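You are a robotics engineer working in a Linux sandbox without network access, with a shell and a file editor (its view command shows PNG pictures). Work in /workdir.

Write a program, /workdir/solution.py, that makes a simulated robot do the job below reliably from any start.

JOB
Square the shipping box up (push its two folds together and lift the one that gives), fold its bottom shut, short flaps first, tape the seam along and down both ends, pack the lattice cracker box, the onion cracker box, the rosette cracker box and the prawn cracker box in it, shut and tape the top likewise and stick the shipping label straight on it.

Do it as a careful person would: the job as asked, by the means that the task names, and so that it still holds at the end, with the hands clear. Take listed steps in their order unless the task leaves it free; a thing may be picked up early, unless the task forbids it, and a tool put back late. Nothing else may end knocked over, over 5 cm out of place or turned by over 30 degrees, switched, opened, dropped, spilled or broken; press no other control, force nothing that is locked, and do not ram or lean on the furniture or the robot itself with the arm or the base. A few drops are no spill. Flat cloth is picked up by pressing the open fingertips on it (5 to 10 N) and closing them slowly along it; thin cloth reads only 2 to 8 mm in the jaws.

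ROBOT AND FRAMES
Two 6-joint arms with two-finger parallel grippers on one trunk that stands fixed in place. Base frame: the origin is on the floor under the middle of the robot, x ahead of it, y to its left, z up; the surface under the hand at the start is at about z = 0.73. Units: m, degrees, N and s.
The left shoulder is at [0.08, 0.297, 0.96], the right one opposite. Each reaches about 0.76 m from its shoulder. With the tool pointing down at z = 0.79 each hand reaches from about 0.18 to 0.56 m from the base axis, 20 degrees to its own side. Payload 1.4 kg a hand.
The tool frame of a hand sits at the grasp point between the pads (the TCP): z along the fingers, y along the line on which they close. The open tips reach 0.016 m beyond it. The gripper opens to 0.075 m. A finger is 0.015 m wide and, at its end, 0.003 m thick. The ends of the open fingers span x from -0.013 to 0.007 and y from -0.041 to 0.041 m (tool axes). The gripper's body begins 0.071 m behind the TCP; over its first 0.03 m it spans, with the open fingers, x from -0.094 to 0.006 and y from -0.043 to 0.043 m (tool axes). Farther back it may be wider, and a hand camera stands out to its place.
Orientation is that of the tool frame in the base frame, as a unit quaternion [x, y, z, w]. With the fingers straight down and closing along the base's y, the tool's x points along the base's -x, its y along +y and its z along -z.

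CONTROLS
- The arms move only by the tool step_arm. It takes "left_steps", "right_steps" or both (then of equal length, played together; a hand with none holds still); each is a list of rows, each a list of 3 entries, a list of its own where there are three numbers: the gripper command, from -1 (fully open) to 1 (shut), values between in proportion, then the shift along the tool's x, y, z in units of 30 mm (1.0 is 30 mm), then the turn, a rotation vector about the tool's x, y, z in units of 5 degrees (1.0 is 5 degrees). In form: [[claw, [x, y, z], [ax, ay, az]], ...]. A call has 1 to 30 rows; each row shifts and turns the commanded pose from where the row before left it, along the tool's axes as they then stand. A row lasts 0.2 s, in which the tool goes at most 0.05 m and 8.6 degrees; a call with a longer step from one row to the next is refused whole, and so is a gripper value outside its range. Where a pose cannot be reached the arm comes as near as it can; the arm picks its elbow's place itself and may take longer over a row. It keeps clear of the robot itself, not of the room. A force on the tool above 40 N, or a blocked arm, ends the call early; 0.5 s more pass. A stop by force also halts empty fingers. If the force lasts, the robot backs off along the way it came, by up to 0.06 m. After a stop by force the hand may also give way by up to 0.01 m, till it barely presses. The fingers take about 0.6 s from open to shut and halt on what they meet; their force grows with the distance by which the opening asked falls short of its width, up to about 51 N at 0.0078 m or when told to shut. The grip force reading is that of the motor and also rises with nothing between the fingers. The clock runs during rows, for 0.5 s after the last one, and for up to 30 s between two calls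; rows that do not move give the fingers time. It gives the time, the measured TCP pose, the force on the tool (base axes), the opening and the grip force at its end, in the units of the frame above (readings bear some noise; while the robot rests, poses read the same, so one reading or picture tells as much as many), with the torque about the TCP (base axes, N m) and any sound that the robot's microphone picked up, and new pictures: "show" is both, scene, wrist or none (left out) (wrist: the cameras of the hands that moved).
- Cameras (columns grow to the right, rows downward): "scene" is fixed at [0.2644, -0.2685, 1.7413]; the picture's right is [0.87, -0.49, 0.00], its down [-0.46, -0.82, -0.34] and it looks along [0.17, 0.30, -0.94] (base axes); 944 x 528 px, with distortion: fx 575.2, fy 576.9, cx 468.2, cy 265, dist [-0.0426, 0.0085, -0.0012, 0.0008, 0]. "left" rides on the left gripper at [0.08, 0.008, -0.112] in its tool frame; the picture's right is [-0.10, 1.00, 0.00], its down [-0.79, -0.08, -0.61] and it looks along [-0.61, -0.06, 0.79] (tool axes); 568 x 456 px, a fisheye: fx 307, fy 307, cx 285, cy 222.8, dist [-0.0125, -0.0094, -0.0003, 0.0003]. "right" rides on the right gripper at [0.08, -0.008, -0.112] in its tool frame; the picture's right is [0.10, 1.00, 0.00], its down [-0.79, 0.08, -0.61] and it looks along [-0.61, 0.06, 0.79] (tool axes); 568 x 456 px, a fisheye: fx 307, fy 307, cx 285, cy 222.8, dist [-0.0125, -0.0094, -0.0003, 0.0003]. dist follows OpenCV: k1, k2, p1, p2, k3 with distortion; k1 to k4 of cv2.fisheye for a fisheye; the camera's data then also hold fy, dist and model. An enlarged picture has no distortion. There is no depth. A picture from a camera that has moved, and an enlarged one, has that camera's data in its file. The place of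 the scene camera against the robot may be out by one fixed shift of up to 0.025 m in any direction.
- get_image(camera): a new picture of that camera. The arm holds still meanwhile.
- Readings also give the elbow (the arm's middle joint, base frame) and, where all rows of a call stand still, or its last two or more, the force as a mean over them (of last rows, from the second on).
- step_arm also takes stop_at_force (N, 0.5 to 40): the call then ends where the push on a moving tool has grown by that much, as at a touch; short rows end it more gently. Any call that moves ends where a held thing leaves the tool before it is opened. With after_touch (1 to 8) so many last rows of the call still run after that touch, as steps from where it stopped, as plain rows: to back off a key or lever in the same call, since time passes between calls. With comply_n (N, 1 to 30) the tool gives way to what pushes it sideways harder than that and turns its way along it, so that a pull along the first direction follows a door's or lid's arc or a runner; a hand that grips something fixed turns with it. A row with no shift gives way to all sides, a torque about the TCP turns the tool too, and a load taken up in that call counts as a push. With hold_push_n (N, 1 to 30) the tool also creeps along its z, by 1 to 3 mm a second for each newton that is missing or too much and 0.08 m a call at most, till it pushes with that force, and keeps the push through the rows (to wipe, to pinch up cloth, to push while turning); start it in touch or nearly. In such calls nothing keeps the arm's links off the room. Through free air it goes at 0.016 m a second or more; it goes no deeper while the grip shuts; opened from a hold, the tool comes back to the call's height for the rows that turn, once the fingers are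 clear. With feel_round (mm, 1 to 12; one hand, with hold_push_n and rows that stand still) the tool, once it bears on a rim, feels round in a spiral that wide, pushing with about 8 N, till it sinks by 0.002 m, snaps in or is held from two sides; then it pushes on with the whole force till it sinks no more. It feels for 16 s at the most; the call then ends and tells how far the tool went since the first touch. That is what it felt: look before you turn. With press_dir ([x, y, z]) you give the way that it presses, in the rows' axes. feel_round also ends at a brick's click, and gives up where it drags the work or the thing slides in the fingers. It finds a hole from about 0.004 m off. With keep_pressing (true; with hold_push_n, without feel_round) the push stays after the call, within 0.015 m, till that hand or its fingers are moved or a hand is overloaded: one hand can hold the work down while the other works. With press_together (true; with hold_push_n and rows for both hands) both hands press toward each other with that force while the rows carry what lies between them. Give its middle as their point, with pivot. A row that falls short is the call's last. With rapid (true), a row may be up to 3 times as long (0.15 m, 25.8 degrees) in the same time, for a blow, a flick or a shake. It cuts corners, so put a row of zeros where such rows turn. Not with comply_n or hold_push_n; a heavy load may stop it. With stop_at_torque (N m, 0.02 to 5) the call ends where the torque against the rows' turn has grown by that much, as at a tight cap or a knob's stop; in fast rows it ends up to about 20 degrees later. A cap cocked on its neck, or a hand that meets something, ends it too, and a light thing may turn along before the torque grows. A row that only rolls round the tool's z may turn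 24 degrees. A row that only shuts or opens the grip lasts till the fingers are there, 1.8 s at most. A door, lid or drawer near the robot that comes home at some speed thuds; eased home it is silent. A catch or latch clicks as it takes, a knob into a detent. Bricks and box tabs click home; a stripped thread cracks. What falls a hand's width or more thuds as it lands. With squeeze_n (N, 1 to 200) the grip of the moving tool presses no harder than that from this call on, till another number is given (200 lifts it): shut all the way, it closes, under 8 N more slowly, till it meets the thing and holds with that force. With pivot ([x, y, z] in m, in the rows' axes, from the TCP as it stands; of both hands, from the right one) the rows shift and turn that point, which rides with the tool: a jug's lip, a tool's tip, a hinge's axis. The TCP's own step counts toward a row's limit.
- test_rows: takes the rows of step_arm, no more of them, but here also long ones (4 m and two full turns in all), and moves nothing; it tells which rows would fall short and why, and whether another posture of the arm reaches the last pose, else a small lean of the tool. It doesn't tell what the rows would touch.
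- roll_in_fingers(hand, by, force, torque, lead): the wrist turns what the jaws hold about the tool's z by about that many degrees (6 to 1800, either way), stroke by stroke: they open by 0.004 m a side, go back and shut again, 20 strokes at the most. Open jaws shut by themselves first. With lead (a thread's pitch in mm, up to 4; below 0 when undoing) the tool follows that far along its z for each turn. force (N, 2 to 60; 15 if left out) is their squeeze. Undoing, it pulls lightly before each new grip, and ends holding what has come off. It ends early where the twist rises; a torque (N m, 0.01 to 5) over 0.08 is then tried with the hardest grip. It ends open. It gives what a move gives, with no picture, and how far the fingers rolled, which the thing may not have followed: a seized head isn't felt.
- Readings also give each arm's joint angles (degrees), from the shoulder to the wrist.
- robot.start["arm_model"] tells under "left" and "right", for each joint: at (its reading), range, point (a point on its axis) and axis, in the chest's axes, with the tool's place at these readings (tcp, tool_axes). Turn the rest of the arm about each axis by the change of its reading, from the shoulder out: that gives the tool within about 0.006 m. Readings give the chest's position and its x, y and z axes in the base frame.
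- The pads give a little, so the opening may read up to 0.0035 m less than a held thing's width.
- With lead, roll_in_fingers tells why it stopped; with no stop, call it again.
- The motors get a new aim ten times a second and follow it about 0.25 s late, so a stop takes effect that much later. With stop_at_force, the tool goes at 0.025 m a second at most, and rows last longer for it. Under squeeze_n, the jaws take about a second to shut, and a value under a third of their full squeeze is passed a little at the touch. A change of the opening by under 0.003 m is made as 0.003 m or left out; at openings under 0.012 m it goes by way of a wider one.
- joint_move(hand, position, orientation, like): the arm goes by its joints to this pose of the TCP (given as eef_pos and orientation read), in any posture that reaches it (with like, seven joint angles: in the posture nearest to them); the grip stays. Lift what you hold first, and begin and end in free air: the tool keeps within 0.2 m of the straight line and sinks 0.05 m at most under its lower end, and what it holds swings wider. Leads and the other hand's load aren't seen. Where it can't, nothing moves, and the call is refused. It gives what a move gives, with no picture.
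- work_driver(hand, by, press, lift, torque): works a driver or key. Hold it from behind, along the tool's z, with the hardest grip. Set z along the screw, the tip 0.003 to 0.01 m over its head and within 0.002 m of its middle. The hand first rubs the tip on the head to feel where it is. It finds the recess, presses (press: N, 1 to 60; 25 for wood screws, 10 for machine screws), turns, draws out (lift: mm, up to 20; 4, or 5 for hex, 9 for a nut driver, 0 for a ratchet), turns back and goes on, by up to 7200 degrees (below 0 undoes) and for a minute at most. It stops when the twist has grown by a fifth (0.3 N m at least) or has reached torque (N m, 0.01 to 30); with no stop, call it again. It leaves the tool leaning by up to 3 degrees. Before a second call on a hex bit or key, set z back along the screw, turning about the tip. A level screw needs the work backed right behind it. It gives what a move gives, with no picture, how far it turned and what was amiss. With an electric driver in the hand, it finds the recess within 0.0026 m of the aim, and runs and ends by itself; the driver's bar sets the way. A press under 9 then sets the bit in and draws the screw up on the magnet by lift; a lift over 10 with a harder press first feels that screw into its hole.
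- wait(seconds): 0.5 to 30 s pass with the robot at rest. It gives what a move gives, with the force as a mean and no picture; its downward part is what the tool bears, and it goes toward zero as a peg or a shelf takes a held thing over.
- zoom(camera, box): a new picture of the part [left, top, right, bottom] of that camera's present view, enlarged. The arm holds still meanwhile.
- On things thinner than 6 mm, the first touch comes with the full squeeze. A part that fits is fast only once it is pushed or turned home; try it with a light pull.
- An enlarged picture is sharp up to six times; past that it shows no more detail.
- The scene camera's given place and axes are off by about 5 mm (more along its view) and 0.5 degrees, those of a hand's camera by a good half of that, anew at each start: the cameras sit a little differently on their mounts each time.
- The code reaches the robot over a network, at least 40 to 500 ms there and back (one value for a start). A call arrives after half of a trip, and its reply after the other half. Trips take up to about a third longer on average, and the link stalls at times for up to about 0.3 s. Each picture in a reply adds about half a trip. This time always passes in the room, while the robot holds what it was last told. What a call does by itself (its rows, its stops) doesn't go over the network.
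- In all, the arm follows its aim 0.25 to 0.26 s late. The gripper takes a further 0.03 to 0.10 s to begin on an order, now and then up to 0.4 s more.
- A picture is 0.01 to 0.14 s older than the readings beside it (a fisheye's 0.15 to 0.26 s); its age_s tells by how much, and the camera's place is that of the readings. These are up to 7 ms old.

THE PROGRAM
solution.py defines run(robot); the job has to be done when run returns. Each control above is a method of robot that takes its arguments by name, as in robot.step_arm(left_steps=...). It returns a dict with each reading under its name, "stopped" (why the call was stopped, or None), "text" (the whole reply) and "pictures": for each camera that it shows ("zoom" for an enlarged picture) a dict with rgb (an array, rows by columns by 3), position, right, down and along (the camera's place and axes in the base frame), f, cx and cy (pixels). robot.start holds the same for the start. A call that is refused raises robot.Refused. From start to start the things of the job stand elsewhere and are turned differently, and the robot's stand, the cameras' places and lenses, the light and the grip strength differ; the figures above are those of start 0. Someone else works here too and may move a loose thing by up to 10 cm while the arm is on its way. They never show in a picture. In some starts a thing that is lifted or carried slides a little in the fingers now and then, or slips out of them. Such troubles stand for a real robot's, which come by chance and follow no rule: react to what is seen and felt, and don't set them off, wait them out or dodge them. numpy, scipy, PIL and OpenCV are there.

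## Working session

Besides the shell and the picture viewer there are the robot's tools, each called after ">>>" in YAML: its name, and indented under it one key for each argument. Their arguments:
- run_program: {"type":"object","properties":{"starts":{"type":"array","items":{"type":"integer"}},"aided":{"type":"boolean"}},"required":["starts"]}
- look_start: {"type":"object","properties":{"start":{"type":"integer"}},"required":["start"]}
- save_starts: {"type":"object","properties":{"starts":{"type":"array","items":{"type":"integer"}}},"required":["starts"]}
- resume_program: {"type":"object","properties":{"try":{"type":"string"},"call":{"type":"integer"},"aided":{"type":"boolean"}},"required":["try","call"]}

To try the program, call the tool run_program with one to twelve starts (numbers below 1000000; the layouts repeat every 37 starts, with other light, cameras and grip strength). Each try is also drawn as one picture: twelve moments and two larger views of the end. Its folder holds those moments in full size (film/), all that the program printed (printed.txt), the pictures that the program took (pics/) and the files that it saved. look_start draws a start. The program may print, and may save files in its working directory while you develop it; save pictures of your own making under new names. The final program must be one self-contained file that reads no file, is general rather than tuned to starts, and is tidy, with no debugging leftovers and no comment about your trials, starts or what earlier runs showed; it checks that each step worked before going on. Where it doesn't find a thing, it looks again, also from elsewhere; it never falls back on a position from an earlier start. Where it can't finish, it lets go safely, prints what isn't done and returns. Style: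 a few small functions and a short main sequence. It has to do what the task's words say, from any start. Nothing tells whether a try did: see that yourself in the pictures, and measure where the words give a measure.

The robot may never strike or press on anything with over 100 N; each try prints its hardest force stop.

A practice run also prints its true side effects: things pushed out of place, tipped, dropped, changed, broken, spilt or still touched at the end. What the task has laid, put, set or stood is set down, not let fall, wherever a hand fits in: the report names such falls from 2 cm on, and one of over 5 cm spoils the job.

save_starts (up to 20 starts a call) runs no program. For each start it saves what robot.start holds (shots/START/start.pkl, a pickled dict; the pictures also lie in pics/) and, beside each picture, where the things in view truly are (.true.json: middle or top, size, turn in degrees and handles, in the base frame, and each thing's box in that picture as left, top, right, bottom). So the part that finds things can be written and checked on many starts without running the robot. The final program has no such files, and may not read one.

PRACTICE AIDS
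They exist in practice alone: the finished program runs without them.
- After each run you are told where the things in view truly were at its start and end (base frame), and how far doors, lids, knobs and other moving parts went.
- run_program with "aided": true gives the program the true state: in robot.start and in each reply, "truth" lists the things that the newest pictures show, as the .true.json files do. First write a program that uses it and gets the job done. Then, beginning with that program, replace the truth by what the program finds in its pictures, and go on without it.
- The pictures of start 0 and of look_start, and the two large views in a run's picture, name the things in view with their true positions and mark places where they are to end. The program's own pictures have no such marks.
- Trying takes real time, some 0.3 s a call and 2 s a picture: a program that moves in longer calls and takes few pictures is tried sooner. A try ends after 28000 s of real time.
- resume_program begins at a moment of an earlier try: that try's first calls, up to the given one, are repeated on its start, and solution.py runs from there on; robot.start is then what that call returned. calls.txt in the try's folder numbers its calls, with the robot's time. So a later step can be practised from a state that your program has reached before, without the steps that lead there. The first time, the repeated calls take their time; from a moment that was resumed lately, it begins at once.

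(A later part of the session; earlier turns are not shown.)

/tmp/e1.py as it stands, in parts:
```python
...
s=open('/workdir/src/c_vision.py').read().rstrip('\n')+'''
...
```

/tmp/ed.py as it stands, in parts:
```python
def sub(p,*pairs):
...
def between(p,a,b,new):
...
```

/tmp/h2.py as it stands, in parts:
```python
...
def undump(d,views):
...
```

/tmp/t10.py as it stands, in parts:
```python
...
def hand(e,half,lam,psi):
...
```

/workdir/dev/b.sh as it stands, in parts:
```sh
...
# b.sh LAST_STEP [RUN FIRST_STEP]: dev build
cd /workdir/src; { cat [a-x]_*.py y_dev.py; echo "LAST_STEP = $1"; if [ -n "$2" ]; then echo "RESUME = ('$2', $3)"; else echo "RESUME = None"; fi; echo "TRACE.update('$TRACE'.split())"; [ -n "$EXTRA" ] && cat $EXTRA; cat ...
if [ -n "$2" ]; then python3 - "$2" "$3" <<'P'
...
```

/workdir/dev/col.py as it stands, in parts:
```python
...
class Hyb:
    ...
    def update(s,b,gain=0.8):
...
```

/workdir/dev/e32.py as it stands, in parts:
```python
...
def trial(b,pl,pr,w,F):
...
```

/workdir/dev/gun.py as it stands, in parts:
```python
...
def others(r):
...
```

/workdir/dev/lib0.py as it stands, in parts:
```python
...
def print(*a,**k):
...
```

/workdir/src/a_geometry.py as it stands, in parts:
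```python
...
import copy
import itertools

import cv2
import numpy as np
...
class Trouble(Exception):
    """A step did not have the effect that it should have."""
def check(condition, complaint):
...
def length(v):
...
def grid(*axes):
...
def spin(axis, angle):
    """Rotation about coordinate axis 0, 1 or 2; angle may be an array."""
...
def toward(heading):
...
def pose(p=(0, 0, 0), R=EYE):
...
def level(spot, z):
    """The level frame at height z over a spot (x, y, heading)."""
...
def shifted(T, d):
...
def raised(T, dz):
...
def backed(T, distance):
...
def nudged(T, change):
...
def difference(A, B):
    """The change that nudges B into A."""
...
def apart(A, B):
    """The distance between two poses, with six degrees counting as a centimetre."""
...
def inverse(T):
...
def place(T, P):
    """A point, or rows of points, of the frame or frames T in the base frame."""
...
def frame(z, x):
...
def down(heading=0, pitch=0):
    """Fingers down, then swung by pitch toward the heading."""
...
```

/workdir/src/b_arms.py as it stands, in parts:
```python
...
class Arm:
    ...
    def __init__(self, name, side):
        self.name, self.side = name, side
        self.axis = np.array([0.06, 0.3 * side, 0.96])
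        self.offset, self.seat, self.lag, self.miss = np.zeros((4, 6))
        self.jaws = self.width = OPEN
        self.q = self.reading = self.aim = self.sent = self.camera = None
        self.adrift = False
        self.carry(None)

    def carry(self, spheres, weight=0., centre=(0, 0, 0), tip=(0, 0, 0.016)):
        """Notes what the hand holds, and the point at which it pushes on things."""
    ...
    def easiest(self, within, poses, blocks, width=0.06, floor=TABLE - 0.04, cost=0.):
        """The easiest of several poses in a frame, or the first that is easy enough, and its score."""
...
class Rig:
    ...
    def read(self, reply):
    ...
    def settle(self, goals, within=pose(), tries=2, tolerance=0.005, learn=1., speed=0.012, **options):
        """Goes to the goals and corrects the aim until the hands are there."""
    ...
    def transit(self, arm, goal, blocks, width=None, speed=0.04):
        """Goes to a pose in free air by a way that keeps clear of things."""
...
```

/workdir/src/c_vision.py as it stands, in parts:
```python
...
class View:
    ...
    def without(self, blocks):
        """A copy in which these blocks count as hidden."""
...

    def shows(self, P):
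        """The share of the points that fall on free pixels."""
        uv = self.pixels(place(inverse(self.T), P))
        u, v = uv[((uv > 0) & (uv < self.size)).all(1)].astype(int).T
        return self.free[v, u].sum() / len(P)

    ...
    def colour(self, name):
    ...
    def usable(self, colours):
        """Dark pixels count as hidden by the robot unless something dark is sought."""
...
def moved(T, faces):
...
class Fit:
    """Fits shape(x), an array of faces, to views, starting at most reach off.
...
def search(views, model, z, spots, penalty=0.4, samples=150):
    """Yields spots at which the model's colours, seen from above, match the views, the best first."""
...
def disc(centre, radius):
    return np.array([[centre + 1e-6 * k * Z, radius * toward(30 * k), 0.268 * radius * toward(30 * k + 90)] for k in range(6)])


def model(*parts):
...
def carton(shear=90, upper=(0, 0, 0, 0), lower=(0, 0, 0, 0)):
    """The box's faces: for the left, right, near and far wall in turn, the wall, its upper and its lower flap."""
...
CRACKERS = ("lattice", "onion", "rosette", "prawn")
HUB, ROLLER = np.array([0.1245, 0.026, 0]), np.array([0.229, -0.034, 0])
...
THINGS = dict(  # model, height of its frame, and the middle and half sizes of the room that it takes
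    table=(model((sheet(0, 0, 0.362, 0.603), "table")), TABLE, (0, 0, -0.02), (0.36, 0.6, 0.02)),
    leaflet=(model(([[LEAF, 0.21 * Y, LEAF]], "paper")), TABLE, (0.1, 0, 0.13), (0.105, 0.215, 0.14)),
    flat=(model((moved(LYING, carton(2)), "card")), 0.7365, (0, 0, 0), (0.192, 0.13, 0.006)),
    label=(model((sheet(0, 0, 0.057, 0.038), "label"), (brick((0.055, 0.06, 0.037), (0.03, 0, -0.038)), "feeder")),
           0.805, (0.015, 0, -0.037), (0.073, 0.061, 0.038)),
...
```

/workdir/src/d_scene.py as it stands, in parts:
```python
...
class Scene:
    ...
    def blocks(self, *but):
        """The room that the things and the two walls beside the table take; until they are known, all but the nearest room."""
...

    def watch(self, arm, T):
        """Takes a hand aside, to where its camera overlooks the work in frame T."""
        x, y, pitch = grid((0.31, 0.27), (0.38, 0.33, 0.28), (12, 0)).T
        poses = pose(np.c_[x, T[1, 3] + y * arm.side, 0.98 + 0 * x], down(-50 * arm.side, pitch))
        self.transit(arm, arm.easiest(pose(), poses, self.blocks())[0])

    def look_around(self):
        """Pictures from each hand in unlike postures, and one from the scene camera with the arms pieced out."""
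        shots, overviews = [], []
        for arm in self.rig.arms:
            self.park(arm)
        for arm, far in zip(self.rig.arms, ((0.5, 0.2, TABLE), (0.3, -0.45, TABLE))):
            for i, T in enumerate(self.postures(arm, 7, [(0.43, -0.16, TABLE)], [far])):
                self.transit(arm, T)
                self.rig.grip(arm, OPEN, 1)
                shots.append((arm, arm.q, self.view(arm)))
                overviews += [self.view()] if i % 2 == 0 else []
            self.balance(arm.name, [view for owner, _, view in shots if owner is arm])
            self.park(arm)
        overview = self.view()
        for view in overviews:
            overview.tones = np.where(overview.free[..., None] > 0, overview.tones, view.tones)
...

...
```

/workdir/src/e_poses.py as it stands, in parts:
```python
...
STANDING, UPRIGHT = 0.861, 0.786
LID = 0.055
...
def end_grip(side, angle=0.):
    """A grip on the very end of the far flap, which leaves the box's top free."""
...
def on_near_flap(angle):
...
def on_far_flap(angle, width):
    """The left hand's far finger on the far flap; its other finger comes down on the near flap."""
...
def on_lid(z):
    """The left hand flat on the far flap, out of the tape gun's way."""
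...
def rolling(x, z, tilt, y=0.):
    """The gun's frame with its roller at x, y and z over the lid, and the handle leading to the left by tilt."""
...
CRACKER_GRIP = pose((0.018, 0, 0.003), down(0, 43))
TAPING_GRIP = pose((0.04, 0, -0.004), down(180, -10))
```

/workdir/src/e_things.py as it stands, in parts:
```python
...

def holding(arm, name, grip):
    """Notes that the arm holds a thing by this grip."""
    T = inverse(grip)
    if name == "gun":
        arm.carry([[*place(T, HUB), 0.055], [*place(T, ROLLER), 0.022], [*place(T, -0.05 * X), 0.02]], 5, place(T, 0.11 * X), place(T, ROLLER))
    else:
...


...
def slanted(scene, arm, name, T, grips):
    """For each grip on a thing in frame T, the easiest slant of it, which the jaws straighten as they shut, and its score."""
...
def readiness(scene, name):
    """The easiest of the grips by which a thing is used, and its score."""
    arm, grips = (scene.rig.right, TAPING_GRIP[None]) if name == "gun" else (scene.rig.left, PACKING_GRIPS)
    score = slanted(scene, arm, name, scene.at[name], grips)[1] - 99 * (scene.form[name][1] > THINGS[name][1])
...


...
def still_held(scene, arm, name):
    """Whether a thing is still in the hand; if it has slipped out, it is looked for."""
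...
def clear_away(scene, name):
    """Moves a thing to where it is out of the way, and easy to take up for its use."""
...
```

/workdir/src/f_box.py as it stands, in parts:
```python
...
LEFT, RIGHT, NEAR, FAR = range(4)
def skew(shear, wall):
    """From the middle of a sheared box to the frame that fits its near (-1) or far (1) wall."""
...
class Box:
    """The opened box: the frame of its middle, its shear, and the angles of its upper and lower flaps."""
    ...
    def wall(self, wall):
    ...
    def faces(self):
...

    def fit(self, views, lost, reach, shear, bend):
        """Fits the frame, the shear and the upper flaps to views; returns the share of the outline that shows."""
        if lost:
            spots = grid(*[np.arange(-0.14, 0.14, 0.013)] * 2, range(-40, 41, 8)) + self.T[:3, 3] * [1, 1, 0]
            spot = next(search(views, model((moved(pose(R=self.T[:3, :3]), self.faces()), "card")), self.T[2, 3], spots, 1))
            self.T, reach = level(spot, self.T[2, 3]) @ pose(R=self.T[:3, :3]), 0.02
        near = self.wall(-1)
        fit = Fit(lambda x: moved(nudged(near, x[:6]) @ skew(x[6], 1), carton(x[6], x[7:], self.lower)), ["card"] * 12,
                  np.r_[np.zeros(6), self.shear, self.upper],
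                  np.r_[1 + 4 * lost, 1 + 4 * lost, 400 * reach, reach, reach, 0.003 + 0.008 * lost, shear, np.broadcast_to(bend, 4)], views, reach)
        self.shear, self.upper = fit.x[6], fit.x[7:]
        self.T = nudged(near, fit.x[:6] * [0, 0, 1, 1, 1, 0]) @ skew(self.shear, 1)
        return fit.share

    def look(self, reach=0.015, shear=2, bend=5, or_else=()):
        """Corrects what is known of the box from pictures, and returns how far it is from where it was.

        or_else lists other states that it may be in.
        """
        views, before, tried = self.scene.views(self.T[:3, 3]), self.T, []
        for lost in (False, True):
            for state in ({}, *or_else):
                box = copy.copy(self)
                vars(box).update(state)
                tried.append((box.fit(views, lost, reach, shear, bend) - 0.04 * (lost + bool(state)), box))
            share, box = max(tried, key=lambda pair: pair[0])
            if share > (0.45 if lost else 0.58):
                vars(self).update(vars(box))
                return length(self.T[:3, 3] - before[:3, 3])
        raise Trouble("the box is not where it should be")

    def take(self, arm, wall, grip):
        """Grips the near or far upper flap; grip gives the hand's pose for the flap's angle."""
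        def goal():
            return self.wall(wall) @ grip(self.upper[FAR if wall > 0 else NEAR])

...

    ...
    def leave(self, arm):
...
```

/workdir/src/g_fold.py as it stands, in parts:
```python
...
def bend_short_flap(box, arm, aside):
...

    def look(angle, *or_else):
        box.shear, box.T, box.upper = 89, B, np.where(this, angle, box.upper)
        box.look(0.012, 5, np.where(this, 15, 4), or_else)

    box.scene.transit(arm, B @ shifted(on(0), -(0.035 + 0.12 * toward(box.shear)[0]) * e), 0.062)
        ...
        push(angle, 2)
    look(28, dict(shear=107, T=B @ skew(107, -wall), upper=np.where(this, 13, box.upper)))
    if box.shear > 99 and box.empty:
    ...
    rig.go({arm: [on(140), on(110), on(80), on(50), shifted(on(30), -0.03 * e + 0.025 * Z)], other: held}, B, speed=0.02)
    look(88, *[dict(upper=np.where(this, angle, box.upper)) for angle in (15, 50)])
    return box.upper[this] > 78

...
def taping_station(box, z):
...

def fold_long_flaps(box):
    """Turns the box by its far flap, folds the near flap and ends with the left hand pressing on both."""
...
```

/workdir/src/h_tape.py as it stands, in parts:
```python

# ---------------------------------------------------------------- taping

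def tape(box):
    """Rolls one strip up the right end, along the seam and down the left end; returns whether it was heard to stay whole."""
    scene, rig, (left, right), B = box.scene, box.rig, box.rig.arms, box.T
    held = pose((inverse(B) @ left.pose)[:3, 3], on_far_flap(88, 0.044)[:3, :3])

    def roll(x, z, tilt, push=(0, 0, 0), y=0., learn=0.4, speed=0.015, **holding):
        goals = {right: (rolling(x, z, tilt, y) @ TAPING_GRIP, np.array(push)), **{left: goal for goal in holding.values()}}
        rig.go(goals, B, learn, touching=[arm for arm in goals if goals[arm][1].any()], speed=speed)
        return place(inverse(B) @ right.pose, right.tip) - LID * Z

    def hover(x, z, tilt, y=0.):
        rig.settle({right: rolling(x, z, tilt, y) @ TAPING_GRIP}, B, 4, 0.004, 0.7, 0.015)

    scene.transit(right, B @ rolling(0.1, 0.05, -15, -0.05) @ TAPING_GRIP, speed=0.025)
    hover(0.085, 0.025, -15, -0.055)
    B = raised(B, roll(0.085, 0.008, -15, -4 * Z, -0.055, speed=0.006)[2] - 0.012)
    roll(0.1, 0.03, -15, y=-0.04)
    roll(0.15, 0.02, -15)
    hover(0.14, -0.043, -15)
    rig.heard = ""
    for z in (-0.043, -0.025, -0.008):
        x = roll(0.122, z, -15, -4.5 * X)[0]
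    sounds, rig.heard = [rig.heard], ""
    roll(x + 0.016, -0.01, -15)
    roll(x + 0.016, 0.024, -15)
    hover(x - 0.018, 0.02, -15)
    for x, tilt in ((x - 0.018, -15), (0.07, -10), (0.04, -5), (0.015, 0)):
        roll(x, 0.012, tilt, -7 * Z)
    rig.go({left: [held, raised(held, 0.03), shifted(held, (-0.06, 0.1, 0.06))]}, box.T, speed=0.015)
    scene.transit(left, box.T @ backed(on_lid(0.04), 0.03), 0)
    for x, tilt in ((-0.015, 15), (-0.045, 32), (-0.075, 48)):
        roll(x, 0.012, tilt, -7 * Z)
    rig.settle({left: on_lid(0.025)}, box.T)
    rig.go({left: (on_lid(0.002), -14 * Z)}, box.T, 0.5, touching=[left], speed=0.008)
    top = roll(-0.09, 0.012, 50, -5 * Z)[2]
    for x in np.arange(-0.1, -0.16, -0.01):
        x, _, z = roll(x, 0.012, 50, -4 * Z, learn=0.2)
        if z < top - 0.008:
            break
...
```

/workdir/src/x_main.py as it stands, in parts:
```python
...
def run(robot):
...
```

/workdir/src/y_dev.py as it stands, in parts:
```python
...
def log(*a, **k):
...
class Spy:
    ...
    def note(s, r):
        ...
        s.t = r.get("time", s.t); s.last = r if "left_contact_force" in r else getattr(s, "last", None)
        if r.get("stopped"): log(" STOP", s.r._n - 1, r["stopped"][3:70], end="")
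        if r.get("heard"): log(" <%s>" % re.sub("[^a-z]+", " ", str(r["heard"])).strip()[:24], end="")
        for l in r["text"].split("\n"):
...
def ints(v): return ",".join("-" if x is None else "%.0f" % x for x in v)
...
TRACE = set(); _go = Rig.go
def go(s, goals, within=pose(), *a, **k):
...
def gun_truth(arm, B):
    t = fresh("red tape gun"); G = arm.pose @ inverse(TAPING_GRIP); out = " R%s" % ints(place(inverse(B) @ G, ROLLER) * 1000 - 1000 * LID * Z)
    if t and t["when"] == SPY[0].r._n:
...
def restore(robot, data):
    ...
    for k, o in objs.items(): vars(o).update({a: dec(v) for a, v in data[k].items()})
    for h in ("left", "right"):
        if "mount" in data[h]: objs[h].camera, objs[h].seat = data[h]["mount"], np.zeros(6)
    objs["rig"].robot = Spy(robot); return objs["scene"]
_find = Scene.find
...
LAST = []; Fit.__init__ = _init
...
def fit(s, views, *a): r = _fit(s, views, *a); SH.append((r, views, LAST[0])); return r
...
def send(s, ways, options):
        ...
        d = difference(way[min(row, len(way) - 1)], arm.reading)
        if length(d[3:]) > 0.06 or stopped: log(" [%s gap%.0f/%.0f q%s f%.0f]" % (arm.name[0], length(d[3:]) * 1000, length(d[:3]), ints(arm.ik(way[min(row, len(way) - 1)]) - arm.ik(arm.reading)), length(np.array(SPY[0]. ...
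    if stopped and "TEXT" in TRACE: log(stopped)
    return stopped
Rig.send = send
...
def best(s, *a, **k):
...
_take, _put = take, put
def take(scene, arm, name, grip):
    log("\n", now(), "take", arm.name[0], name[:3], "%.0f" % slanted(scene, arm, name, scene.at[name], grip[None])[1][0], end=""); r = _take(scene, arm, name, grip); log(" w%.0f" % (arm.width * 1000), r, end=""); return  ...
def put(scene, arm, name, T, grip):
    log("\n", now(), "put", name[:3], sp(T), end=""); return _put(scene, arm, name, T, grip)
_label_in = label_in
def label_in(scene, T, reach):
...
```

View /workdir/pics/a.png

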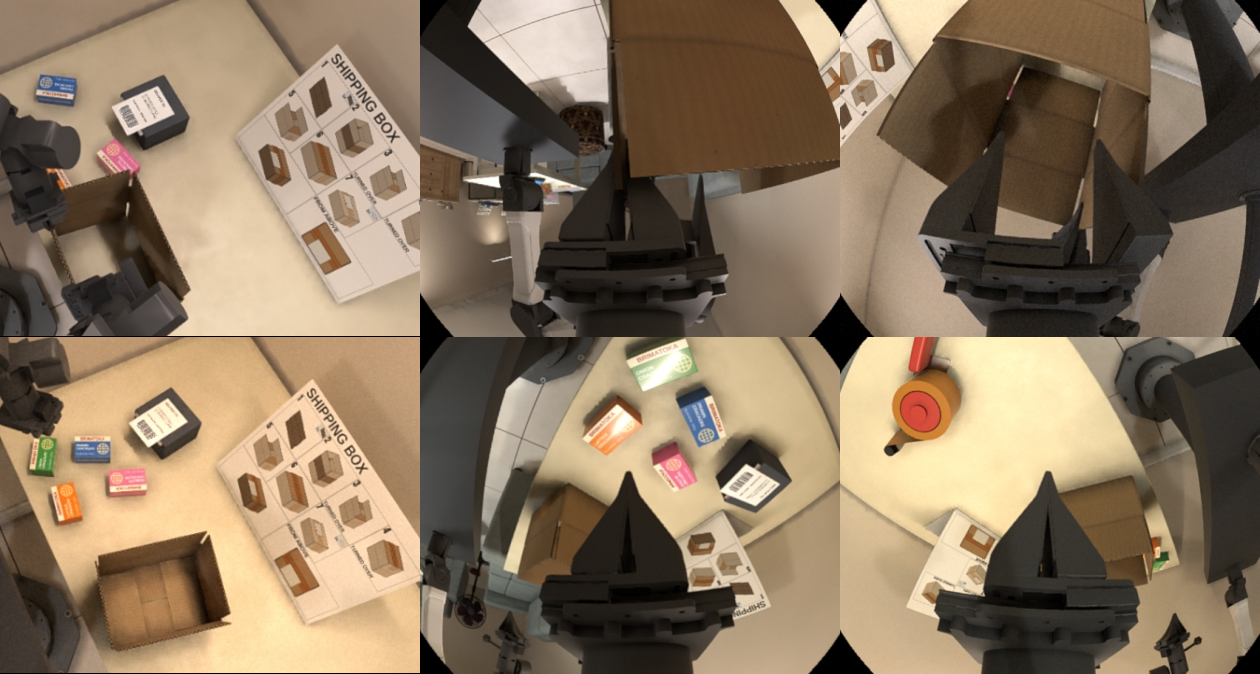

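```bash
cd /workdir; grep -h "STOP 25" runs/105_start79/log.txt | cut -c700-1600; grep -A3 "STOP 25" runs/105_start79/log.txt | tail -3 | cut -c1-200; cat > /tmp/t2.py <<'E'
exec(open('/tmp/h2.py').read())
import re
def area(box,fit):
    out=[]
    for view,n in zip(fit.views,fit.nudges):
        v=copy.copy(view); v.T=nudged(view.T,n); v.free=view.usable(["card"])
        out.append(((v.free-v.without(box.blocks()).free)*(2*view.colour("card")-1)).sum()*(length((v.T-box.T)[:3,3])/v.picture["f"])**2*1e4)
    return np.array(out)
_F=Fit.__init__; LAST=[]
def _i(s,*a,**k): _F(s,*a,**k); LAST[:]=[s]
Fit.__init__=_i
class S: rig=None
def test(d,n,extra=lambda g:[]):
    g=pickle.load(open(f'{d}/look_{n}.pkl','rb')); vs=undump(d,g['views'])
    a=dict(zip(('reach','shear','bend','or_else'),g['a'])); a=dict(dict(reach=0.015,shear=2,bend=5,or_else=()),**a,**g['k']); out=[]
    for st in [{},*a['or_else'],*extra(g)]:
        b=Box(S(),g['T'],g['shear']); b.upper,b.lower=g['upper'],g['lower']; vars(b).update(st)
        sh=b.fit(vs,False,a['reach'],a['shear'],a['bend']); A=area(b,LAST[0]); out.append((sh,A,b))
    base=out[0][1]
    return ' | '.join('%.0f[%s] %.0f %s=%.0f'%(b.shear,','.join('%.0f'%u for u in b.upper),100*sh,','.join('%.0f'%x for x in A-base),(A-base).sum()) for sh,A,b in out)
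if __name__=='__main__':
  for d in sys.argv[1:]:
    d='/workdir/runs/'+d
    for l in open(d+'/log.txt'):
        m=re.match(r' #(\d+) (\w+) .*\] ([\d/]+) (T\S+)',l)
        if m and ('/' in m[3] or m[2]=='tape_seam'):
            ex=lambda g:[dict(upper=np.array([90,90,53,53.]))] if m[2]=='tape_seam' else [dict(upper=np.where(np.array(g['a'][2])==15,150,g['upper']))] if m[2]=='look' and len(g['a'][3])==2 else []
            print(d[-2:],m[1],m[2][:5],m[4],test(d,m[1],ex))
E
python3 /tmp/t2.py 105_start76 105_start85 105_start81 105_start74 103_start72 2>&1 | cut -c1-250
```

```text
nd): the arm was blocked; the commanded pose  [r gap22/4 q1,1,0,1,-3,0 f2] [l gap49/10 q2,-1,-1,-3,-5,0 f2] STOP 258 pped in row 4 (left hand): the arm was blocked; the commanded pose  [r gap35/7 q1,2,2,2,-2,1 f3] [l gap43/8 q1,-2,-2,-2,-4,1 f1] STOP 260 pped in row 1 (left hand): the arm was blocked; the commanded pose  [r gap31/6 q-0,2,2,2,-2,1 f3] [l gap39/7 q1,-2,-1,-3,-3,0 f1] STOP 261 pped in row 4 (left hand): the arm was blocked; the commanded pose  [r gap32/7 q-0,2,1,4,-1,1 f3] [l gap38/7 q1,-2,-1,-3,-3,-1 f2] STOP 262 pped in row 5 (left hand): the arm was blocked; the commanded pose  [r gap41/9 q-1,2,1,5,3,0 f4] [l gap36/6 q0,-1,-1,-3,-1,-1 f2]
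 #275 fold_long (0.498,-0.122,-42) mv5 91[92,90,90,31] 89 T92[90,90,90,31] e-2,16,-0/3 l-0,-1,-2 r-3,3,3  [l gap82/16 q0,3,2,10,-1,1 f7] [l gap81/14 q0,4,3,8,-1,1 f11]
 #292 fold_long (0.496,-0.128,-43) mv7 91[90,90,91,91] 80 T92[90,90,90,90] e-3,12,-0/2 l3,1,2 r-1,3,-0 
== 5 tape_seam #292 t=434
76 114 prise T24[0,-0,0,0] 3[0,0,-0,0] 47 0,0,0=0 | 25[-0,0,-0,0] 89 1,21,101=123
76 176 look T88[-1,32,-0,0] 88[-5,30,2,-2] 71 0,0,0=0 | 100[-2,20,1,-2] 41 -24,-16,11=-30
76 186 look T85[-1,153,-0,0] 87[-4,92,0,-1] 73 0,0,0=0 | 86[-5,11,1,-1] 74 7,-4,-2=2 | 86[-5,47,0,-1] 81 7,5,-2=11 | 86[-4,148,0,-1] 76 10,-0,6=15
76 195 look T85[-1,152,-0,0] 86[-5,25,-0,-1] 74 0,0,0=0 | 105[-4,11,-1,-3] 39 -65,-65,24=-105
76 204 look T84[-1,156,-0,0] 85[-4,84,-1,-1] 73 0,0,0=0 | 85[-5,19,-1,-1] 75 10,-3,-1=6 | 85[-4,53,-1,-1] 75 3,1,-1=3 | 85[-4,156,-2,-1] 79 10,-2,6=14
76 216 look T84[-1,156,-0,0] 85[-5,32,-1,-2] 75 0,0,0=0 | 102[-4,20,-2,-3] 32 -55,-46,3=-97
76 226 look T84[-1,155,1,0] 90[-5,86,-2,-1] 8 0,0,0=0 | 91[-5,12,-2,-1] 9 1,-0,3=3 | 91[-5,53,-2,-1] 9 1,2,2=6 | 91[-5,150,-0,-1] 10 2,11,-6=7
85 117 prise T23[0,-0,0,0] 12[0,0,-0,0] 48 0,0,0=0 | 23[0,0,-0,0] 86 -5,-11,26=10
85 177 look T86[-1,32,-2,1] 87[-3,30,-0,-1] 74 0,0,0=0 | 105[-3,13,-8,-2] 22 -42,-27,-3=-71
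85 188 look T85[-1,151,-1,-1] 85[-4,91,0,-3] 74 0,0,0=0 | 85[-4,17,0,-3] 81 13,3,-1=15 | 85[-4,47,0,-3] 83 10,10,-1=18 | 85[-4,150,0,-3] 80 12,0,10=23
85 200 look T86[-1,142,-2,-1] 86[-5,28,0,-4] 71 0,0,0=0 | 105[-4,11,-1,-6] 27 -68,-58,23=-103
85 211 look T84[-1,157,0,-1] 84[-5,91,2,-4] 70 0,0,0=0 | 84[-5,19,2,-3] 80 9,-0,-1=8 | 84[-5,51,2,-3] 78 8,3,-2=9 | 84[-4,143,1,-3] 81 9,1,8=18
85 224 look T84[-1,156,0,-1] 84[-4,29,3,-4] 72 0,0,0=0 | 104[-5,14,2,-5] 21 -56,-48,2=-102
85 234 look T84[-1,156,1,-1] 91[-4,87,3,-3] 10 0,0,0=0 | 91[-4,17,3,-3] 8 -3,-2,-2=-7 | 90[-4,46,3,-3] 10 -0,-3,0=-2 | 91[-4,150,3,-3] 9 -0,-1,3=2
85 265 look T92[16,95,1,-2] 92[24,85,2,-4] 65 0,0,0=0 | 104[18,84,-1,-3] 49 -43,10,-19=-52
85 275 look T88[96,95,1,-2] 89[94,84,4,-4] 75 0,0,0=0 | 89[18,85,3,-3] 63 -35,4,-34=-65 | 89[54,85,3,-3] 65 -33,-1,-28=-63 | 90[151,84,3,-3] 54 -24,-0,1=-24
85 404 tape_ T92[90,-,90,90] 92[90,90,90,91] 75 0,0=0 | 92[90,90,53,57] 73 14,0=14
85 452 roll_ T88[-1,1,-8,-1] 92[-1,1,0,-1] 58 0,0,0=0 | 93[90,90,90,90] 57 -42,-16,-33=-91 | 93[-0,0,-1,0] 70 -58,-2,-24=-84
85 456 take T88[-1,1,-8,-1] 92[-2,-0,-3,0] 53 0,0,0=0
85 466 take T88[1,1,-8,1] 92[-1,-2,-1,0] 24 0,0,0=0
81 104 prise T25[0,-0,0,0] 18[1,-0,-0,0] 49 0,0,0=0 | 25[0,-0,-0,0] 87 1,-10,18=9
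81 161 look T86[-1,29,-0,0] 87[-1,29,1,-4] 74 0,0,0=0 | 102[-1,8,-0,-4] 45 -19,-45,10=-54
81 174 look T85[-1,150,0,-1] 85[-2,90,1,-5] 75 0,0,0=0 | 85[-3,7,2,-5] 77 34,-6,-1=27 | 85[-2,48,1,-5] 76 16,5,-1=21 | 85[-3,150,1,-5] 83 34,1,9=43
81 205 look T92[25,91,1,-3] 92[25,91,3,-6] 71 0,0,0=0 | 108[8,90,-0,-1] 39 -31,-20,1=-50
81 213 look T88[93,90,1,-4] 87[84,92,3,-6] 80 0,0,0=0 | 87[13,92,3,-6] 73 -53,-2,-30=-85 | 87[39,93,3,-6] 75 -39,-0,-30=-69 | 87[147,94,1,-6] 64 -25,-4,5=-24
81 271 fold_ T92[90,90,90,36] 88[85,94,87,34] 32 0,0,0=0
81 354 tape_ T92[90,-,-,90] 91[90,90,86,86] 77 0,0=0 | 91[90,90,53,53] 69 -21,0=-21
81 399 roll_ T88[1,-1,1,-1] 92[1,0,-0,-0] 39 0,0,0=0 | 91[90,90,86,86] 48 -41,-14,-20=-75 | 91[0,0,-0,0] 14 -202,-183,-194=-578
81 560 look T88[24,-1,-2,-1] 88[20,-2,-4,-3] 82 0,0,0=0 | 105[15,-3,-2,-5] 43 -10,-139,21=-128
81 570 look T88[90,-1,-1,-1] 89[86,-2,-4,-3] 72 0,0,0=0 | 88[15,-3,-4,-2] 75 0,-1,-19=-20 | 88[47,-3,-4,-2] 73 -1,-1,-3=-5 | 88[144,-2,-4,-3] 69 -2,-0,1=-1
81 720 tape_ T89[90,-,53,52] 89[90,90,89,88] 89 0,0=0 | 89[90,90,51,52] 93 2,1=3
74 112 prise T24[0,-0,-,0] 23[0,-0,-0,-0] 87 0,0,0=0 | 24[0,0,-0,-0] 87 -1,1,6=6
74 170 look T87[-1,33,-4,1] 88[-3,30,-4,-1] 77 0,0,0=0 | 105[-1,9,-9,-0] 36 -16,-10,-3=-28
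74 181 look T85[-1,150,-2,-0] 86[-3,92,-4,-0] 75 0,0,0=0 | 86[-4,13,-4,-0] 80 14,10,-1=23 | 86[-3,52,-3,-1] 78 5,4,0=9 | 86[-4,152,-4,-0] 82 14,-2,9=21
74 201 look T92[17,90,-1,-1] 91[25,94,-1,-2] 75 0,0,0=0 | 105[18,91,-3,-1] 36 -60,7,-20=-74
74 210 look T88[94,90,-1,-0] 89[91,95,-2,-1] 80 0,0,0=0 | 88[19,94,-1,-1] 66 -34,4,-36=-66 | 88[52,95,-1,-1] 68 -32,-0,-31=-64 | 88[146,95,-3,-0] 57 -21,-8,-0=-29
74 225 fold_ T88[87,90,-1,57] 88[93,97,-4,56] 47 0,0,0=0
74 361 tape_ T88[89,-,-,53] 89[90,90,90,90] 85 0,0=0 | 89[90,90,52,53] 84 -10,1=-9
72 126 prise T22[0,-0,0,0] 12[0,0,-0,0] 52 0,0,0=0 | 24[-0,0,-0,-0] 85 -21,17,47=44
72 152 take T37[0,-0,0,1] 39[-0,-2,1,0] 56 0,0,0=0
72 165 fold_ T44[-2,-0,2,1] 40[-1,-6,-1,-2] 39 0,0,0=0
72 188 look T86[-1,36,1,0] 86[-2,39,-7,-0] 62 0,0,0=0 | 105[-1,12,-2,-1] 33 -26,-36,16=-45
72 200 look T85[-1,148,1,-1] 85[-4,89,-7,-1] 62 0,0,0=0 | 87[-2,20,-7,-1] 41 -3,-33,25=-11 | 85[-4,50,-7,-1] 68 14,3,-1=15 | 85[-4,146,-7,-1] 71 13,1,12=26
72 211 look T86[-1,147,1,-1] 86[-4,36,-7,-3] 57 0,0,0=0 | 104[-4,12,-5,-3] 28 -19,-37,7=-49
72 221 look T88[-1,104,0,-1] 88[-4,100,-6,-2] 60 0,0,0=0 | 87[-4,12,-6,-2] 43 -66,-10,-1=-77 | 88[-4,60,-5,-2] 53 -20,5,1=-14 | 88[-4,147,-4,-2] 43 -33,6,0=-27
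72 242 look T92[31,89,-0,1] 92[28,102,-1,0] 64 0,0,0=0 | 104[18,103,-2,-1] 42 -31,2,-18=-47
72 252 look T88[94,89,-2,-0] 89[87,102,-1,-1] 64 0,0,0=0 | 89[16,101,-1,0] 67 -57,4,-24=-77 | 88[56,100,-2,1] 62 -11,1,-23=-33 | 88[150,99,-1,-1] 45 -43,-1,-4=-48
72 264 look T88[94,89,-1,-1] 88[31,99,-2,-0] 68 0,0,0=0 | 107[8,101,-1,-1] 27 -76,-47,-45=-169
72 273 look T88[95,89,-1,-0] 88[88,98,-3,-1] 68 0,0,0=0 | 88[15,99,-6,0] 76 -57,8,-28=-78 | 88[59,99,-3,0] 66 -8,0,-20=-28 | 88[150,98,-3,-1] 47 -42,2,-2=-42
72 285 look T88[94,89,-1,-0] 87[31,98,-5,-1] 80 0,0,0=0 | 109[7,99,-2,-1] 28 -87,-55,-48=-190
72 294 look T88[96,89,-1,-1] 88[91,98,-5,-1] 68 0,0,0=0 | 88[15,97,-6,-0] 72 -53,5,-31=-79 | 88[57,97,-4,-1] 62 -10,3,-27=-34 | 88[147,97,-4,-1] 46 -41,-6,-2=-49
```

```bash
cd /workdir; cp -r src /tmp/src_ctx15; python3 - <<'E'
exec(open('/tmp/ed.py').read())
sub('c_vision.py',('''    return np.array([[centre + 1e-6 * k * Z, radius * toward(30 * k), 0.268 * radius * toward(30 * k + 90)] for k in range(6)])''',
'''    return np.array([[centre + 1e-8 * a * Z, radius * toward(a), 0.176 * radius * toward(a + 90)] for a in range(0, 180, 20)])'''),
('''    def shows(self, P):''','''    def covered(self, blocks, colour):
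        """The area, at the blocks' distance, on which they cover this colour, less that on which they cover others."""
        inside = (self.free - self.without(blocks).free) * self.usable([colour])
        return (inside * (2 * self.colour(colour) - 1)).sum() * (length((blocks[0][0] - self.T)[:3, 3]) / self.picture["f"]) ** 2

    def shows(self, P):'''))
between('d_scene.py','    def watch(self, arm, T):','    def look_around','''    def watch(self, arm, T):
        """Takes a hand aside, to where its camera overlooks the work in frame T."""
        x, y, z, pitch = grid((0.31, 0.27, 0.35), (0.38, 0.33, 0.28), (0.98, 1.03), (42, 32)).T
        poses = pose(np.c_[x, T[1, 3] + y * arm.side, z], down(-arm.side * np.degrees(np.arctan2(y, T[0, 3] - x)), pitch))
        self.transit(arm, arm.easiest(pose(), poses, self.blocks())[0])

''')
between('f_box.py','    def fit(self, views, lost','    def take(self, arm, wall, grip)','''    def fit(self, views, lost, reach, shear, bend):
        """Fits the frame, the shear and the upper flaps to views; returns the share of the outline that shows."""
        if lost:
            spots = grid(*[np.arange(-0.14, 0.14, 0.013)] * 2, range(-40, 41, 8)) + self.T[:3, 3] * [1, 1, 0]
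            spot = next(search(views, model((moved(pose(R=self.T[:3, :3]), self.faces()), "card")), self.T[2, 3], spots, 1))
            self.T, reach = level(spot, self.T[2, 3]) @ pose(R=self.T[:3, :3]), 0.02
        near = self.wall(-1)
        fit = Fit(lambda x: moved(nudged(near, x[:6]) @ skew(x[6], 1), carton(x[6], x[7:], self.lower)), ["card"] * 12,
                  np.r_[np.zeros(6), self.shear, self.upper],
                  np.r_[1 + 4 * lost, 1 + 4 * lost, 400 * reach, reach, reach, 0.003 + 0.008 * lost, shear, np.broadcast_to(bend, 4)], views, reach)
        self.shear, self.upper = fit.x[6], fit.x[7:]
        self.T = nudged(near, fit.x[:6] * [0, 0, 1, 1, 1, 0]) @ skew(self.shear, 1)
        return fit.share

    def look(self, reach=0.015, shear=2, bend=5, or_else=(), unlikely=()):
        """Corrects what is known of the box from pictures, and returns how far it is from where it was.

        or_else and unlikely list other states that it may be in.
        """
        views, before, tried = self.scene.views(self.T[:3, 3]), self.T, []
        for lost in (False, True):
            for doubt, state in [(0, {})] + [(0.03, state) for state in or_else] + [(0.12, state) for state in unlikely]:
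                box = copy.copy(self)
                vars(box).update(state)
                share = box.fit(views, lost, reach, shear, bend)
                area = sum(view.covered(box.blocks(), "card") / length((box.blocks()[0][0] - view.T)[:3, 3]) ** 2
                           * length((before - view.T)[:3, 3]) ** 2 for view in views)
                tried.append((share + 40 * area - doubt - 0.04 * lost, share, box))
            _, share, box = max(tried, key=lambda trial: trial[0])
            if share > (0.45 if lost else 0.58):
                vars(self).update(vars(box))
                return length(self.T[:3, 3] - before[:3, 3])
        raise Trouble("the box is not where it should be")

''')
sub('c_vision.py',('''    def covered(self, blocks, colour):
        """The area, at the blocks' distance, on which they cover this colour, less that on which they cover others."""''','''    def covered(self, blocks, colour, point):
        """The area, as far off as the point, on which blocks cover this colour, less that on which they cover others."""'''),
('(length((blocks[0][0] - self.T)[:3, 3]) / self.picture["f"]) ** 2','(length(point - self.T[:3, 3]) / self.picture["f"]) ** 2'))
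sub('f_box.py',('''sum(view.covered(box.blocks(), "card") / length((box.blocks()[0][0] - view.T)[:3, 3]) ** 2
                           * length((before - view.T)[:3, 3]) ** 2 for view in views)''','''sum(view.covered(box.blocks(), "card", before[:3, 3]) for view in views)'''))
sub('g_fold.py',('''    def look(angle, *or_else):
        box.shear, box.T, box.upper = 89, B, np.where(this, angle, box.upper)
        box.look(0.012, 5, np.where(this, 15, 4), or_else)
''','''    def bent(angle):
        return dict(upper=np.where(this, angle, box.upper))

    def look(angle, or_else, unlikely=()):
        vars(box).update(bent(angle), shear=89, T=B)
        box.look(0.012, 5, np.where(this, 15, 4), [or_else], unlikely)
'''),('''look(28, dict(shear=107, T=B @ skew(107, -wall), upper=np.where(this, 13, box.upper)))''','''look(28, dict(bent(13), shear=107, T=B @ skew(107, -wall)))'''),
('''    look(88, *[dict(upper=np.where(this, angle, box.upper)) for angle in (15, 50)])
    return box.upper[this] > 78''','''    look(90, bent(150), [bent(15), bent(45)])
    box.upper = np.minimum(box.upper, 90)
    return box.upper[this] > 70'''))
between('g_fold.py','def fold_long_flaps(box):',None,'''def press_seam(box, stages):
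    """Brings the left hand's two fingers down on the long flaps; a stage is the far flap's angle and the jaws' width."""
    rig, left, B = box.rig, box.rig.left, box.T
    box.scene.transit(left, B @ raised(on_far_flap(*stages[0]), 0.045), stages[0][1])
    for angle, width in (*stages, (80, 0.044)):
        left.jaws = width
        rig.settle({left: on_far_flap(angle, width)}, B, slack=0.027)
    rig.settle({left: (on_far_flap(88, 0.044), -10 * Z)}, B, learn=0.5, touching=[left])
    box.upper = np.full(4, 90.)


def fold_long_flaps(box):
    """Turns the box by its far flap, folds the near flap and ends with the left hand pressing on both."""
    scene, rig, (left, right) = box.scene, box.rig, box.rig.arms
    goal = taping_station(box, STANDING if box.empty else UPRIGHT).best()[0]
    scene.watch(right, goal)
    box.carry(goal, 0.003)
    box.look()
    B = box.T
    held = inverse(B) @ left.pose @ inverse(end_grip(1, 58))
    scene.transit(right, B @ shifted(on_near_flap(0), -0.035 * Y), 0.06)
    for near, far in ((0, 58), (15, 58), (30, 58), (42, 45), (56, 28), (72, 28), (88, 28)):
        force = min(7, near / 2) * spin(0, -near) @ Y
        rig.settle({right: (on_near_flap(near), force), left: (held @ end_grip(1, far), -0.8 * force[1] * Y)}, B, 4, 0.004, slack=0.03)
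    rig.settle({right: (on_near_flap(90), -11 * Z)}, B, learn=0.7, touching=[right])
    box.leave(left)
    box.upper[[NEAR, FAR]] = 88, 27
    box.look(bend=(2, 2, 8, 8))
    check(box.upper[NEAR] > 70, "the near flap did not go down")
    press_seam(box, ((15, 0.06), (32, 0.06), (48, 0.05), (64, 0.044)))
    T = inverse(box.T) @ right.pose
    rig.go({right: [T, raised(T, 0.03), shifted(T, (0, -0.06, 0.07))]}, box.T, speed=0.02)
    box.look(bend=(1, 1, 8, 8))
    check(box.upper.min() > 80, "the long flaps are not held down")
''')
sub('b_arms.py',('self.q = self.reading = self.aim = self.sent = self.camera = None','self.q = self.reading = self.aim = self.sent = self.camera = self.grip = None'))
sub('e_things.py',('''    T = inverse(grip)
    if name''','''    T, arm.grip = inverse(grip), grip
    if name'''),
('''    holding(arm, name, grip)
    scene.aside[name] = scene.at.pop(name)''','''    found = (inverse(T) @ arm.pose)[:3] * [[1], [0], [1]]
    holding(arm, name, pose(found[:, 3], frame(found[:, 2], found[:, 0])))
    scene.aside[name] = scene.at.pop(name)'''),
('''def put(scene, arm, name, T, grip):
    """Sets the thing in the hand down in frame T."""
    rig, goal = scene.rig, T @ slanted(scene, arm, name, T, grip[None])[0][0]''','''def regard_gun(scene):
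    """Finds by the right hand's camera how the gun sits in the fingers, in which it sags; returns whether it showed."""
    right, (faces, colours) = scene.rig.right, THINGS["gun"][0]
    pads = pose(right.grip[:3, 3])
    right.carry(None)

    def grip(x):
        return nudged(pads, x) @ inverse(pads) @ right.grip

    fit = Fit(lambda x: moved(right.pose @ inverse(grip(x)), faces), colours, np.zeros(6), (1, 6, 1, 0.005, 0.001, 0.002),
              [scene.view(right, (0.2, 0.001))], 0.015, 0.004)
    holding(right, "gun", grip(fit.x * (fit.share > 0.5)))
    return fit.share > 0.5


def put(scene, arm, name, T):
    """Sets the thing in the hand down in frame T."""
    if name == "gun" and arm.side < 0:
        regard_gun(scene)
    rig, goal = scene.rig, T @ slanted(scene, arm, name, T, arm.grip[None])[0][0]'''),
('put(scene, arm, name, T, grip)\n    if name in CRACKERS and','put(scene, arm, name, T)\n    if name in CRACKERS and'),
('''(scene.rig.right, TAPING_GRIP[None])''','''(scene.rig.right, GUN_GRIP[None])'''))
sub('e_poses.py',('TAPING_GRIP = pose((0.04, 0, -0.004), down(180, -10))','GUN_GRIP, TAPING_GRIP = pose((0.042, 0, -0.004), down(180, np.array([-7, -10])))'))
sub('y_dev.py',('def put(scene, arm, name, T, grip):','def put(scene, arm, name, T):'),('_put(scene, arm, name, T, grip)','_put(scene, arm, name, T)'),('arm.pose @ inverse(TAPING_GRIP)','arm.pose @ inverse(arm.grip)'),
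('_label_in = label_in','''_regard = regard_gun
def regard_gun(scene):
    r = _regard(scene); d = difference(scene.rig.right.grip, TAPING_GRIP); log(" inhand %.0f %s %.0f" % (d[1], ints(d[3:] * 1000), 100 * LAST[0].share), end=""); return r
_roll = Strip.roll
def roll(s, *a, **k):
    n = len(s.rig.heard); MUTE[:] = [1]; r = _roll(s, *a, **k); MUTE.clear(); h = "".join(w[0].upper() for w in re.findall("rip|snap|thud", s.rig.heard[n:]))
    log(" %.0f,%.0f%s" % (r[0] * 1000, r[2] * 1000, h), end=""); return r
Strip.roll = roll; MUTE = []
_label_in = label_in'''),('if r.get("heard"): log','if r.get("heard") and not MUTE: log'),('if length(d[3:]) > 0.06 or stopped','if length(d[3:]) > 0.11 or stopped'),
('r["stopped"][3:70]','r["stopped"][8:(400 if "TEXT" in TRACE else 70)]'),('    if stopped and "TEXT" in TRACE: log(stopped)\n',''),
('''    for h in ("left", "right"):
        if "mount" in data[h]: objs[h].camera, objs[h].seat = data[h]["mount"], np.zeros(6)
''','''    objs["scene"].form = {n: THINGS[n] if n == "gun" else f for n, f in objs["scene"].form.items()}
'''))
open('/workdir/src/h_tape.py','w').write('''

# ---------------------------------------------------------------- taping

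class Strip:
    """One strip of tape, rolled up the right end, along the seam and down the left end.

    Heights count from the lid as the roller feels it. Each stretch returns whether the tape was heard to run.
    """

    def __init__(self, box):
        self.box, self.rig, self.B, (self.left, self.right) = box, box.rig, box.T, box.rig.arms
        lean = np.clip(difference(TAPING_GRIP, self.right.grip)[1], -3, 3)
        self.grip = pose(ROLLER, spin(1, lean)) @ pose(-ROLLER) @ self.right.grip
        self.x = 0.

    def roll(self, x, z, tilt, push=(0, 0, 0), y=0., learn=0.4, speed=0.015, lid=None):
        """Moves the roller, and the left hand if it has a goal on the lid; returns where the roller has got to."""
        goals = {self.right: (rolling(x, z, tilt, y) @ self.grip, np.array(push)), **({self.left: lid} if lid else {})}
        self.rig.go(goals, self.B, learn, touching=[arm for arm in goals if goals[arm][1].any()], speed=speed)
        return place(inverse(self.B) @ self.right.pose, self.right.tip) - LID * Z

    def hover(self, x, z, tilt, y=0.):
        self.rig.settle({self.right: rolling(x, z, tilt, y) @ self.grip}, self.B, 4, 0.004, 0.7, 0.015)

    def sounds(self):
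        """The tape's sounds since this was last asked."""
        heard, self.rig.heard = self.rig.heard, ""
        return re.findall("rip|snap", heard)

    def up_right_end(self):
        self.hover(0.085, 0.025, -15, -0.055)
        self.B = raised(self.B, self.roll(0.085, 0.008, -15, -4 * Z, -0.055, speed=0.006)[2] - 0.012)
        self.roll(0.1, 0.03, -15, y=-0.04)
        self.roll(0.15, 0.02, -15)
        self.hover(0.14, -0.043, -15)
        self.sounds()
        for z in (-0.043, -0.025, -0.008):
            self.x = self.roll(0.122, z, -15, -4.5 * X)[0]
        sounds = self.sounds()
        self.roll(self.x + 0.016, -0.01, -15)
        self.roll(self.x + 0.016, 0.024, -15)
        return sounds.count("rip") > 1 and sounds[-1] == "rip"

    def along_seam(self):
        """The left hand gives up the seam once the tape holds it, and then keeps the box from sliding."""
        box, rig, left = self.box, self.rig, self.left
        self.hover(self.x - 0.018, 0.02, -15)
        for x, tilt in ((self.x - 0.018, -15), (0.07, -10), (0.04, -5), (0.015, 0)):
            self.roll(x, 0.012, tilt, -7 * Z)
        if set(self.sounds()) != {"rip"}:
            return False
        lift_off(box, left, (-0.06, 0.1, 0.06))
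        box.scene.transit(left, box.T @ backed(on_lid(0.04), 0.03), 0)
        for x, tilt in ((-0.015, 15), (-0.045, 32), (-0.075, 48)):
            self.roll(x, 0.012, tilt, -7 * Z)
        rig.settle({left: on_lid(0.025)}, box.T)
        rig.go({left: (on_lid(0.002), -14 * Z)}, box.T, 0.5, touching=[left], speed=0.008)
        top = self.roll(-0.09, 0.012, 50, -5 * Z)[2]
        for x in np.arange(-0.1, -0.16, -0.01):
            self.x, _, z = self.roll(x, 0.012, 50, -4 * Z, learn=0.2)
            if z < top - 0.008:
                break
        self.B = raised(self.B, top - 0.012)
        self.hover(self.x - 0.008, -0.014, 50)
        return set(self.sounds()) == {"rip"}

    def down_left_end(self):
        """Ends by tipping the gun until its blade parts the tape."""
        x = self.x
        for z in (-0.014, -0.034, -0.052):
            x = self.roll(x + 0.004, z, 50, 4.5 * X, lid=(on_lid(0.002), -14 * Z - 3 * X))[0] - 0.004
        sounds = self.sounds()
        for tilt in (40, 32, 25):
            if "snap" not in self.rig.heard:
                self.roll(x + 0.004, -0.052, tilt, 4 * X)
        self.roll(x - 0.035, -0.05, 35, lid=(on_lid(0.002), -8 * Z))
        self.roll(x - 0.04, 0.05, 35)
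        return sounds[:2] == ["rip", "rip"]


def take_gun(scene):
    """Takes the gun up for taping, unless it still sits well in the hand."""
    right = scene.rig.right
    for _ in range(8):
        if "gun" not in scene.at and still_held(scene, right, "gun"):
            if regard_gun(scene) and apart(right.grip, TAPING_GRIP) < 0.035:
                return
            put(scene, right, "gun", scene.aside["gun"])
        elif readiness(scene, "gun")[1] < 3:
            clear_away(scene, "gun")
        else:
            take(scene, right, "gun", GUN_GRIP)
    raise Trouble("the tape gun could not be taken up")


def tape(box):
    """Lays a strip on the seam that the left hand holds shut, and returns whether it is whole."""
    scene, rig, (left, right) = box.scene, box.rig, box.rig.arms
    scene.transit(right, box.T @ rolling(0.1, 0.06, -15, -0.05) @ TAPING_GRIP, speed=0.025)
    if right.width < 0.012 or not regard_gun(scene):
        return False
    strip = Strip(box)
    whole = strip.up_right_end() and strip.along_seam() and strip.down_left_end()
    rig.go({right: [right.pose, raised(right.pose, 0.04)]}, speed=0.015)
    lift_off(box, left, (-0.04, 0.04, 0.06))
    scene.watch(left, box.T)
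    return whole


def tape_seam(box):
    scene, right, sprung = box.scene, box.rig.right, dict(upper=np.array([90, 90, 53, 53.]))
    for attempt in range(5):
        take_gun(scene)
        if attempt:
            scene.transit(right, box.T @ rolling(0.16, 0.1, -15, -0.05) @ TAPING_GRIP, speed=0.025)
            box.look(0.03, 1, 3, [sprung])
            press_seam(box, ((45, 0.072), (64, 0.053)))
            box.look(bend=(1, 1, 8, 8))
        if tape(box):
            put(scene, right, "gun", scene.aside["gun"])
            scene.watch(right, box.T)
            box.look(0.03, 1, 3, unlikely=[sprung])
            if box.upper.min() > 80:
                return
    raise Trouble("the tape does not hold the seam")
''')
sub('g_fold.py',('''def press_seam(box, stages):''','''def lift_off(box, arm, away):
    """Takes a pressing hand off the lid: first its force, then straight up, then away."""
    T = inverse(box.T) @ arm.pose
    box.rig.go({arm: [T, raised(T, 0.03), shifted(T, away)]}, box.T, speed=0.015)


def press_seam(box, stages):'''),('''    T = inverse(box.T) @ right.pose
    rig.go({right: [T, raised(T, 0.03), shifted(T, (0, -0.06, 0.07))]}, box.T, speed=0.02)
''','''    lift_off(box, right, (0, -0.06, 0.07))
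'''))
sub('a_geometry.py',('import itertools\n','import itertools\nimport re\n'))
sub('/tmp/dry.py',('def put(s,arm,name,T,g):','def put(s,arm,name,T):\n    g=arm.grip'),('_put(s,arm,name,T,g)','_put(s,arm,name,T)'),("if 'tape' in st: s.heard+=' rip'","s.heard+=' rip'"),("_pr=prise","regard_gun=lambda s:True\nlabel_in=lambda *a:np.zeros(3)\n_pr=prise"))
E
cd /tmp; python3 dry.py 0 14 25 6 23 2>&1 | tail -30
```

```text
0 ok 7s r:gun=8 >(0.35,-0.60,30)=8 l:lat=2 l:ros=2 l:oni=8 >(0.35,0.33,-150)=8 l:pra=8 >(0.32,0.33,90)=8 r:gun=8 >(0.34,-0.47,12)=8
    fold_short_flaps>square:1577 rJ6 -2; fold_short_flaps>take:1389 rJ4 -1; fold_short_flaps>leave:1405 rJ4 -1
14 ok 4s r:gun=8 >(0.48,-0.60,40)=8 r:gun=8 >(0.46,-0.52,16)=8
    fold_short_flaps>square:1577 rJ6 -2; fold_short_flaps>take:1389 rJ4 -1; fold_short_flaps>leave:1405 rJ4 -1
25 ok 3s r:gun=8 >(0.48,-0.60,40)=8 l:pra=1 r:gun=8 >(0.60,-0.48,10)=5
    fold_short_flaps>square:1577 rJ6 2; tape>along_seam:1797 lJ3 -6; tape>along_seam:1808 arms 0; tape>lift_off:1708 lJ3 -10
6 ok 9s l:oni=8 >(0.52,0.20,0)=8 l:ros=5 >(0.55,0.10,150)=8 slide:(0.39,-0.30,-116)=-10 l:pra=6 >(0.52,0.20,180)=8 fold_l(0.38,-0.16,-46)=2
    stand_up>watch:956 rJ4 -12; fold_short_flaps>watch:956 rJ6 -5; fold_short_flaps>square:1577 rJ6 -23; fold_short_flaps>square:1579 rJ6 -0; fold_short_flaps>square:1581 rJ6 -0; fold_short_flaps>square:1582 rJ6 -9; fold_short_flaps>take:1389 rJ4 1; fold_short_flaps>leave:1405 rJ4 1; fold_long_flaps>watch:956 rJ4 -1; fold_long_flaps>carry:1421 lJ4 -4; tape>along_seam:1804 arms -10; tape>along_seam:1808 arms -7; tape>down_left_end:1815 arms -8; tape>down_left_end:1819 arms 1; tape>down_left_end:1820 arms -7; tape>lift_off:1708 lJ4 -12; tape_seam>watch:956 rJ4 -1; roll_over>watch:956 rJ6 -8; turn_over>watch:956 rJ6 -14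; stick_label>watch:956 rJ4 -0; stick_label:2043 lJ4 -1
23 ok 7s r:gun=5 >(0.00,-0.65,-30)=8 l:ros=5 >(0.65,0.15,-30)=8 slide:(0.40,-0.29,-122)=2 fold_l(0.42,-0.16,-46)=6 r:gun=8 >(0.10,-0.49,-8)=5
    stand_up>watch:956 rJ4 -8; fold_short_flaps>square:1577 rJ6 -9; roll_over>watch:956 rJ6 -5; turn_over>watch:956 rJ4 1
```

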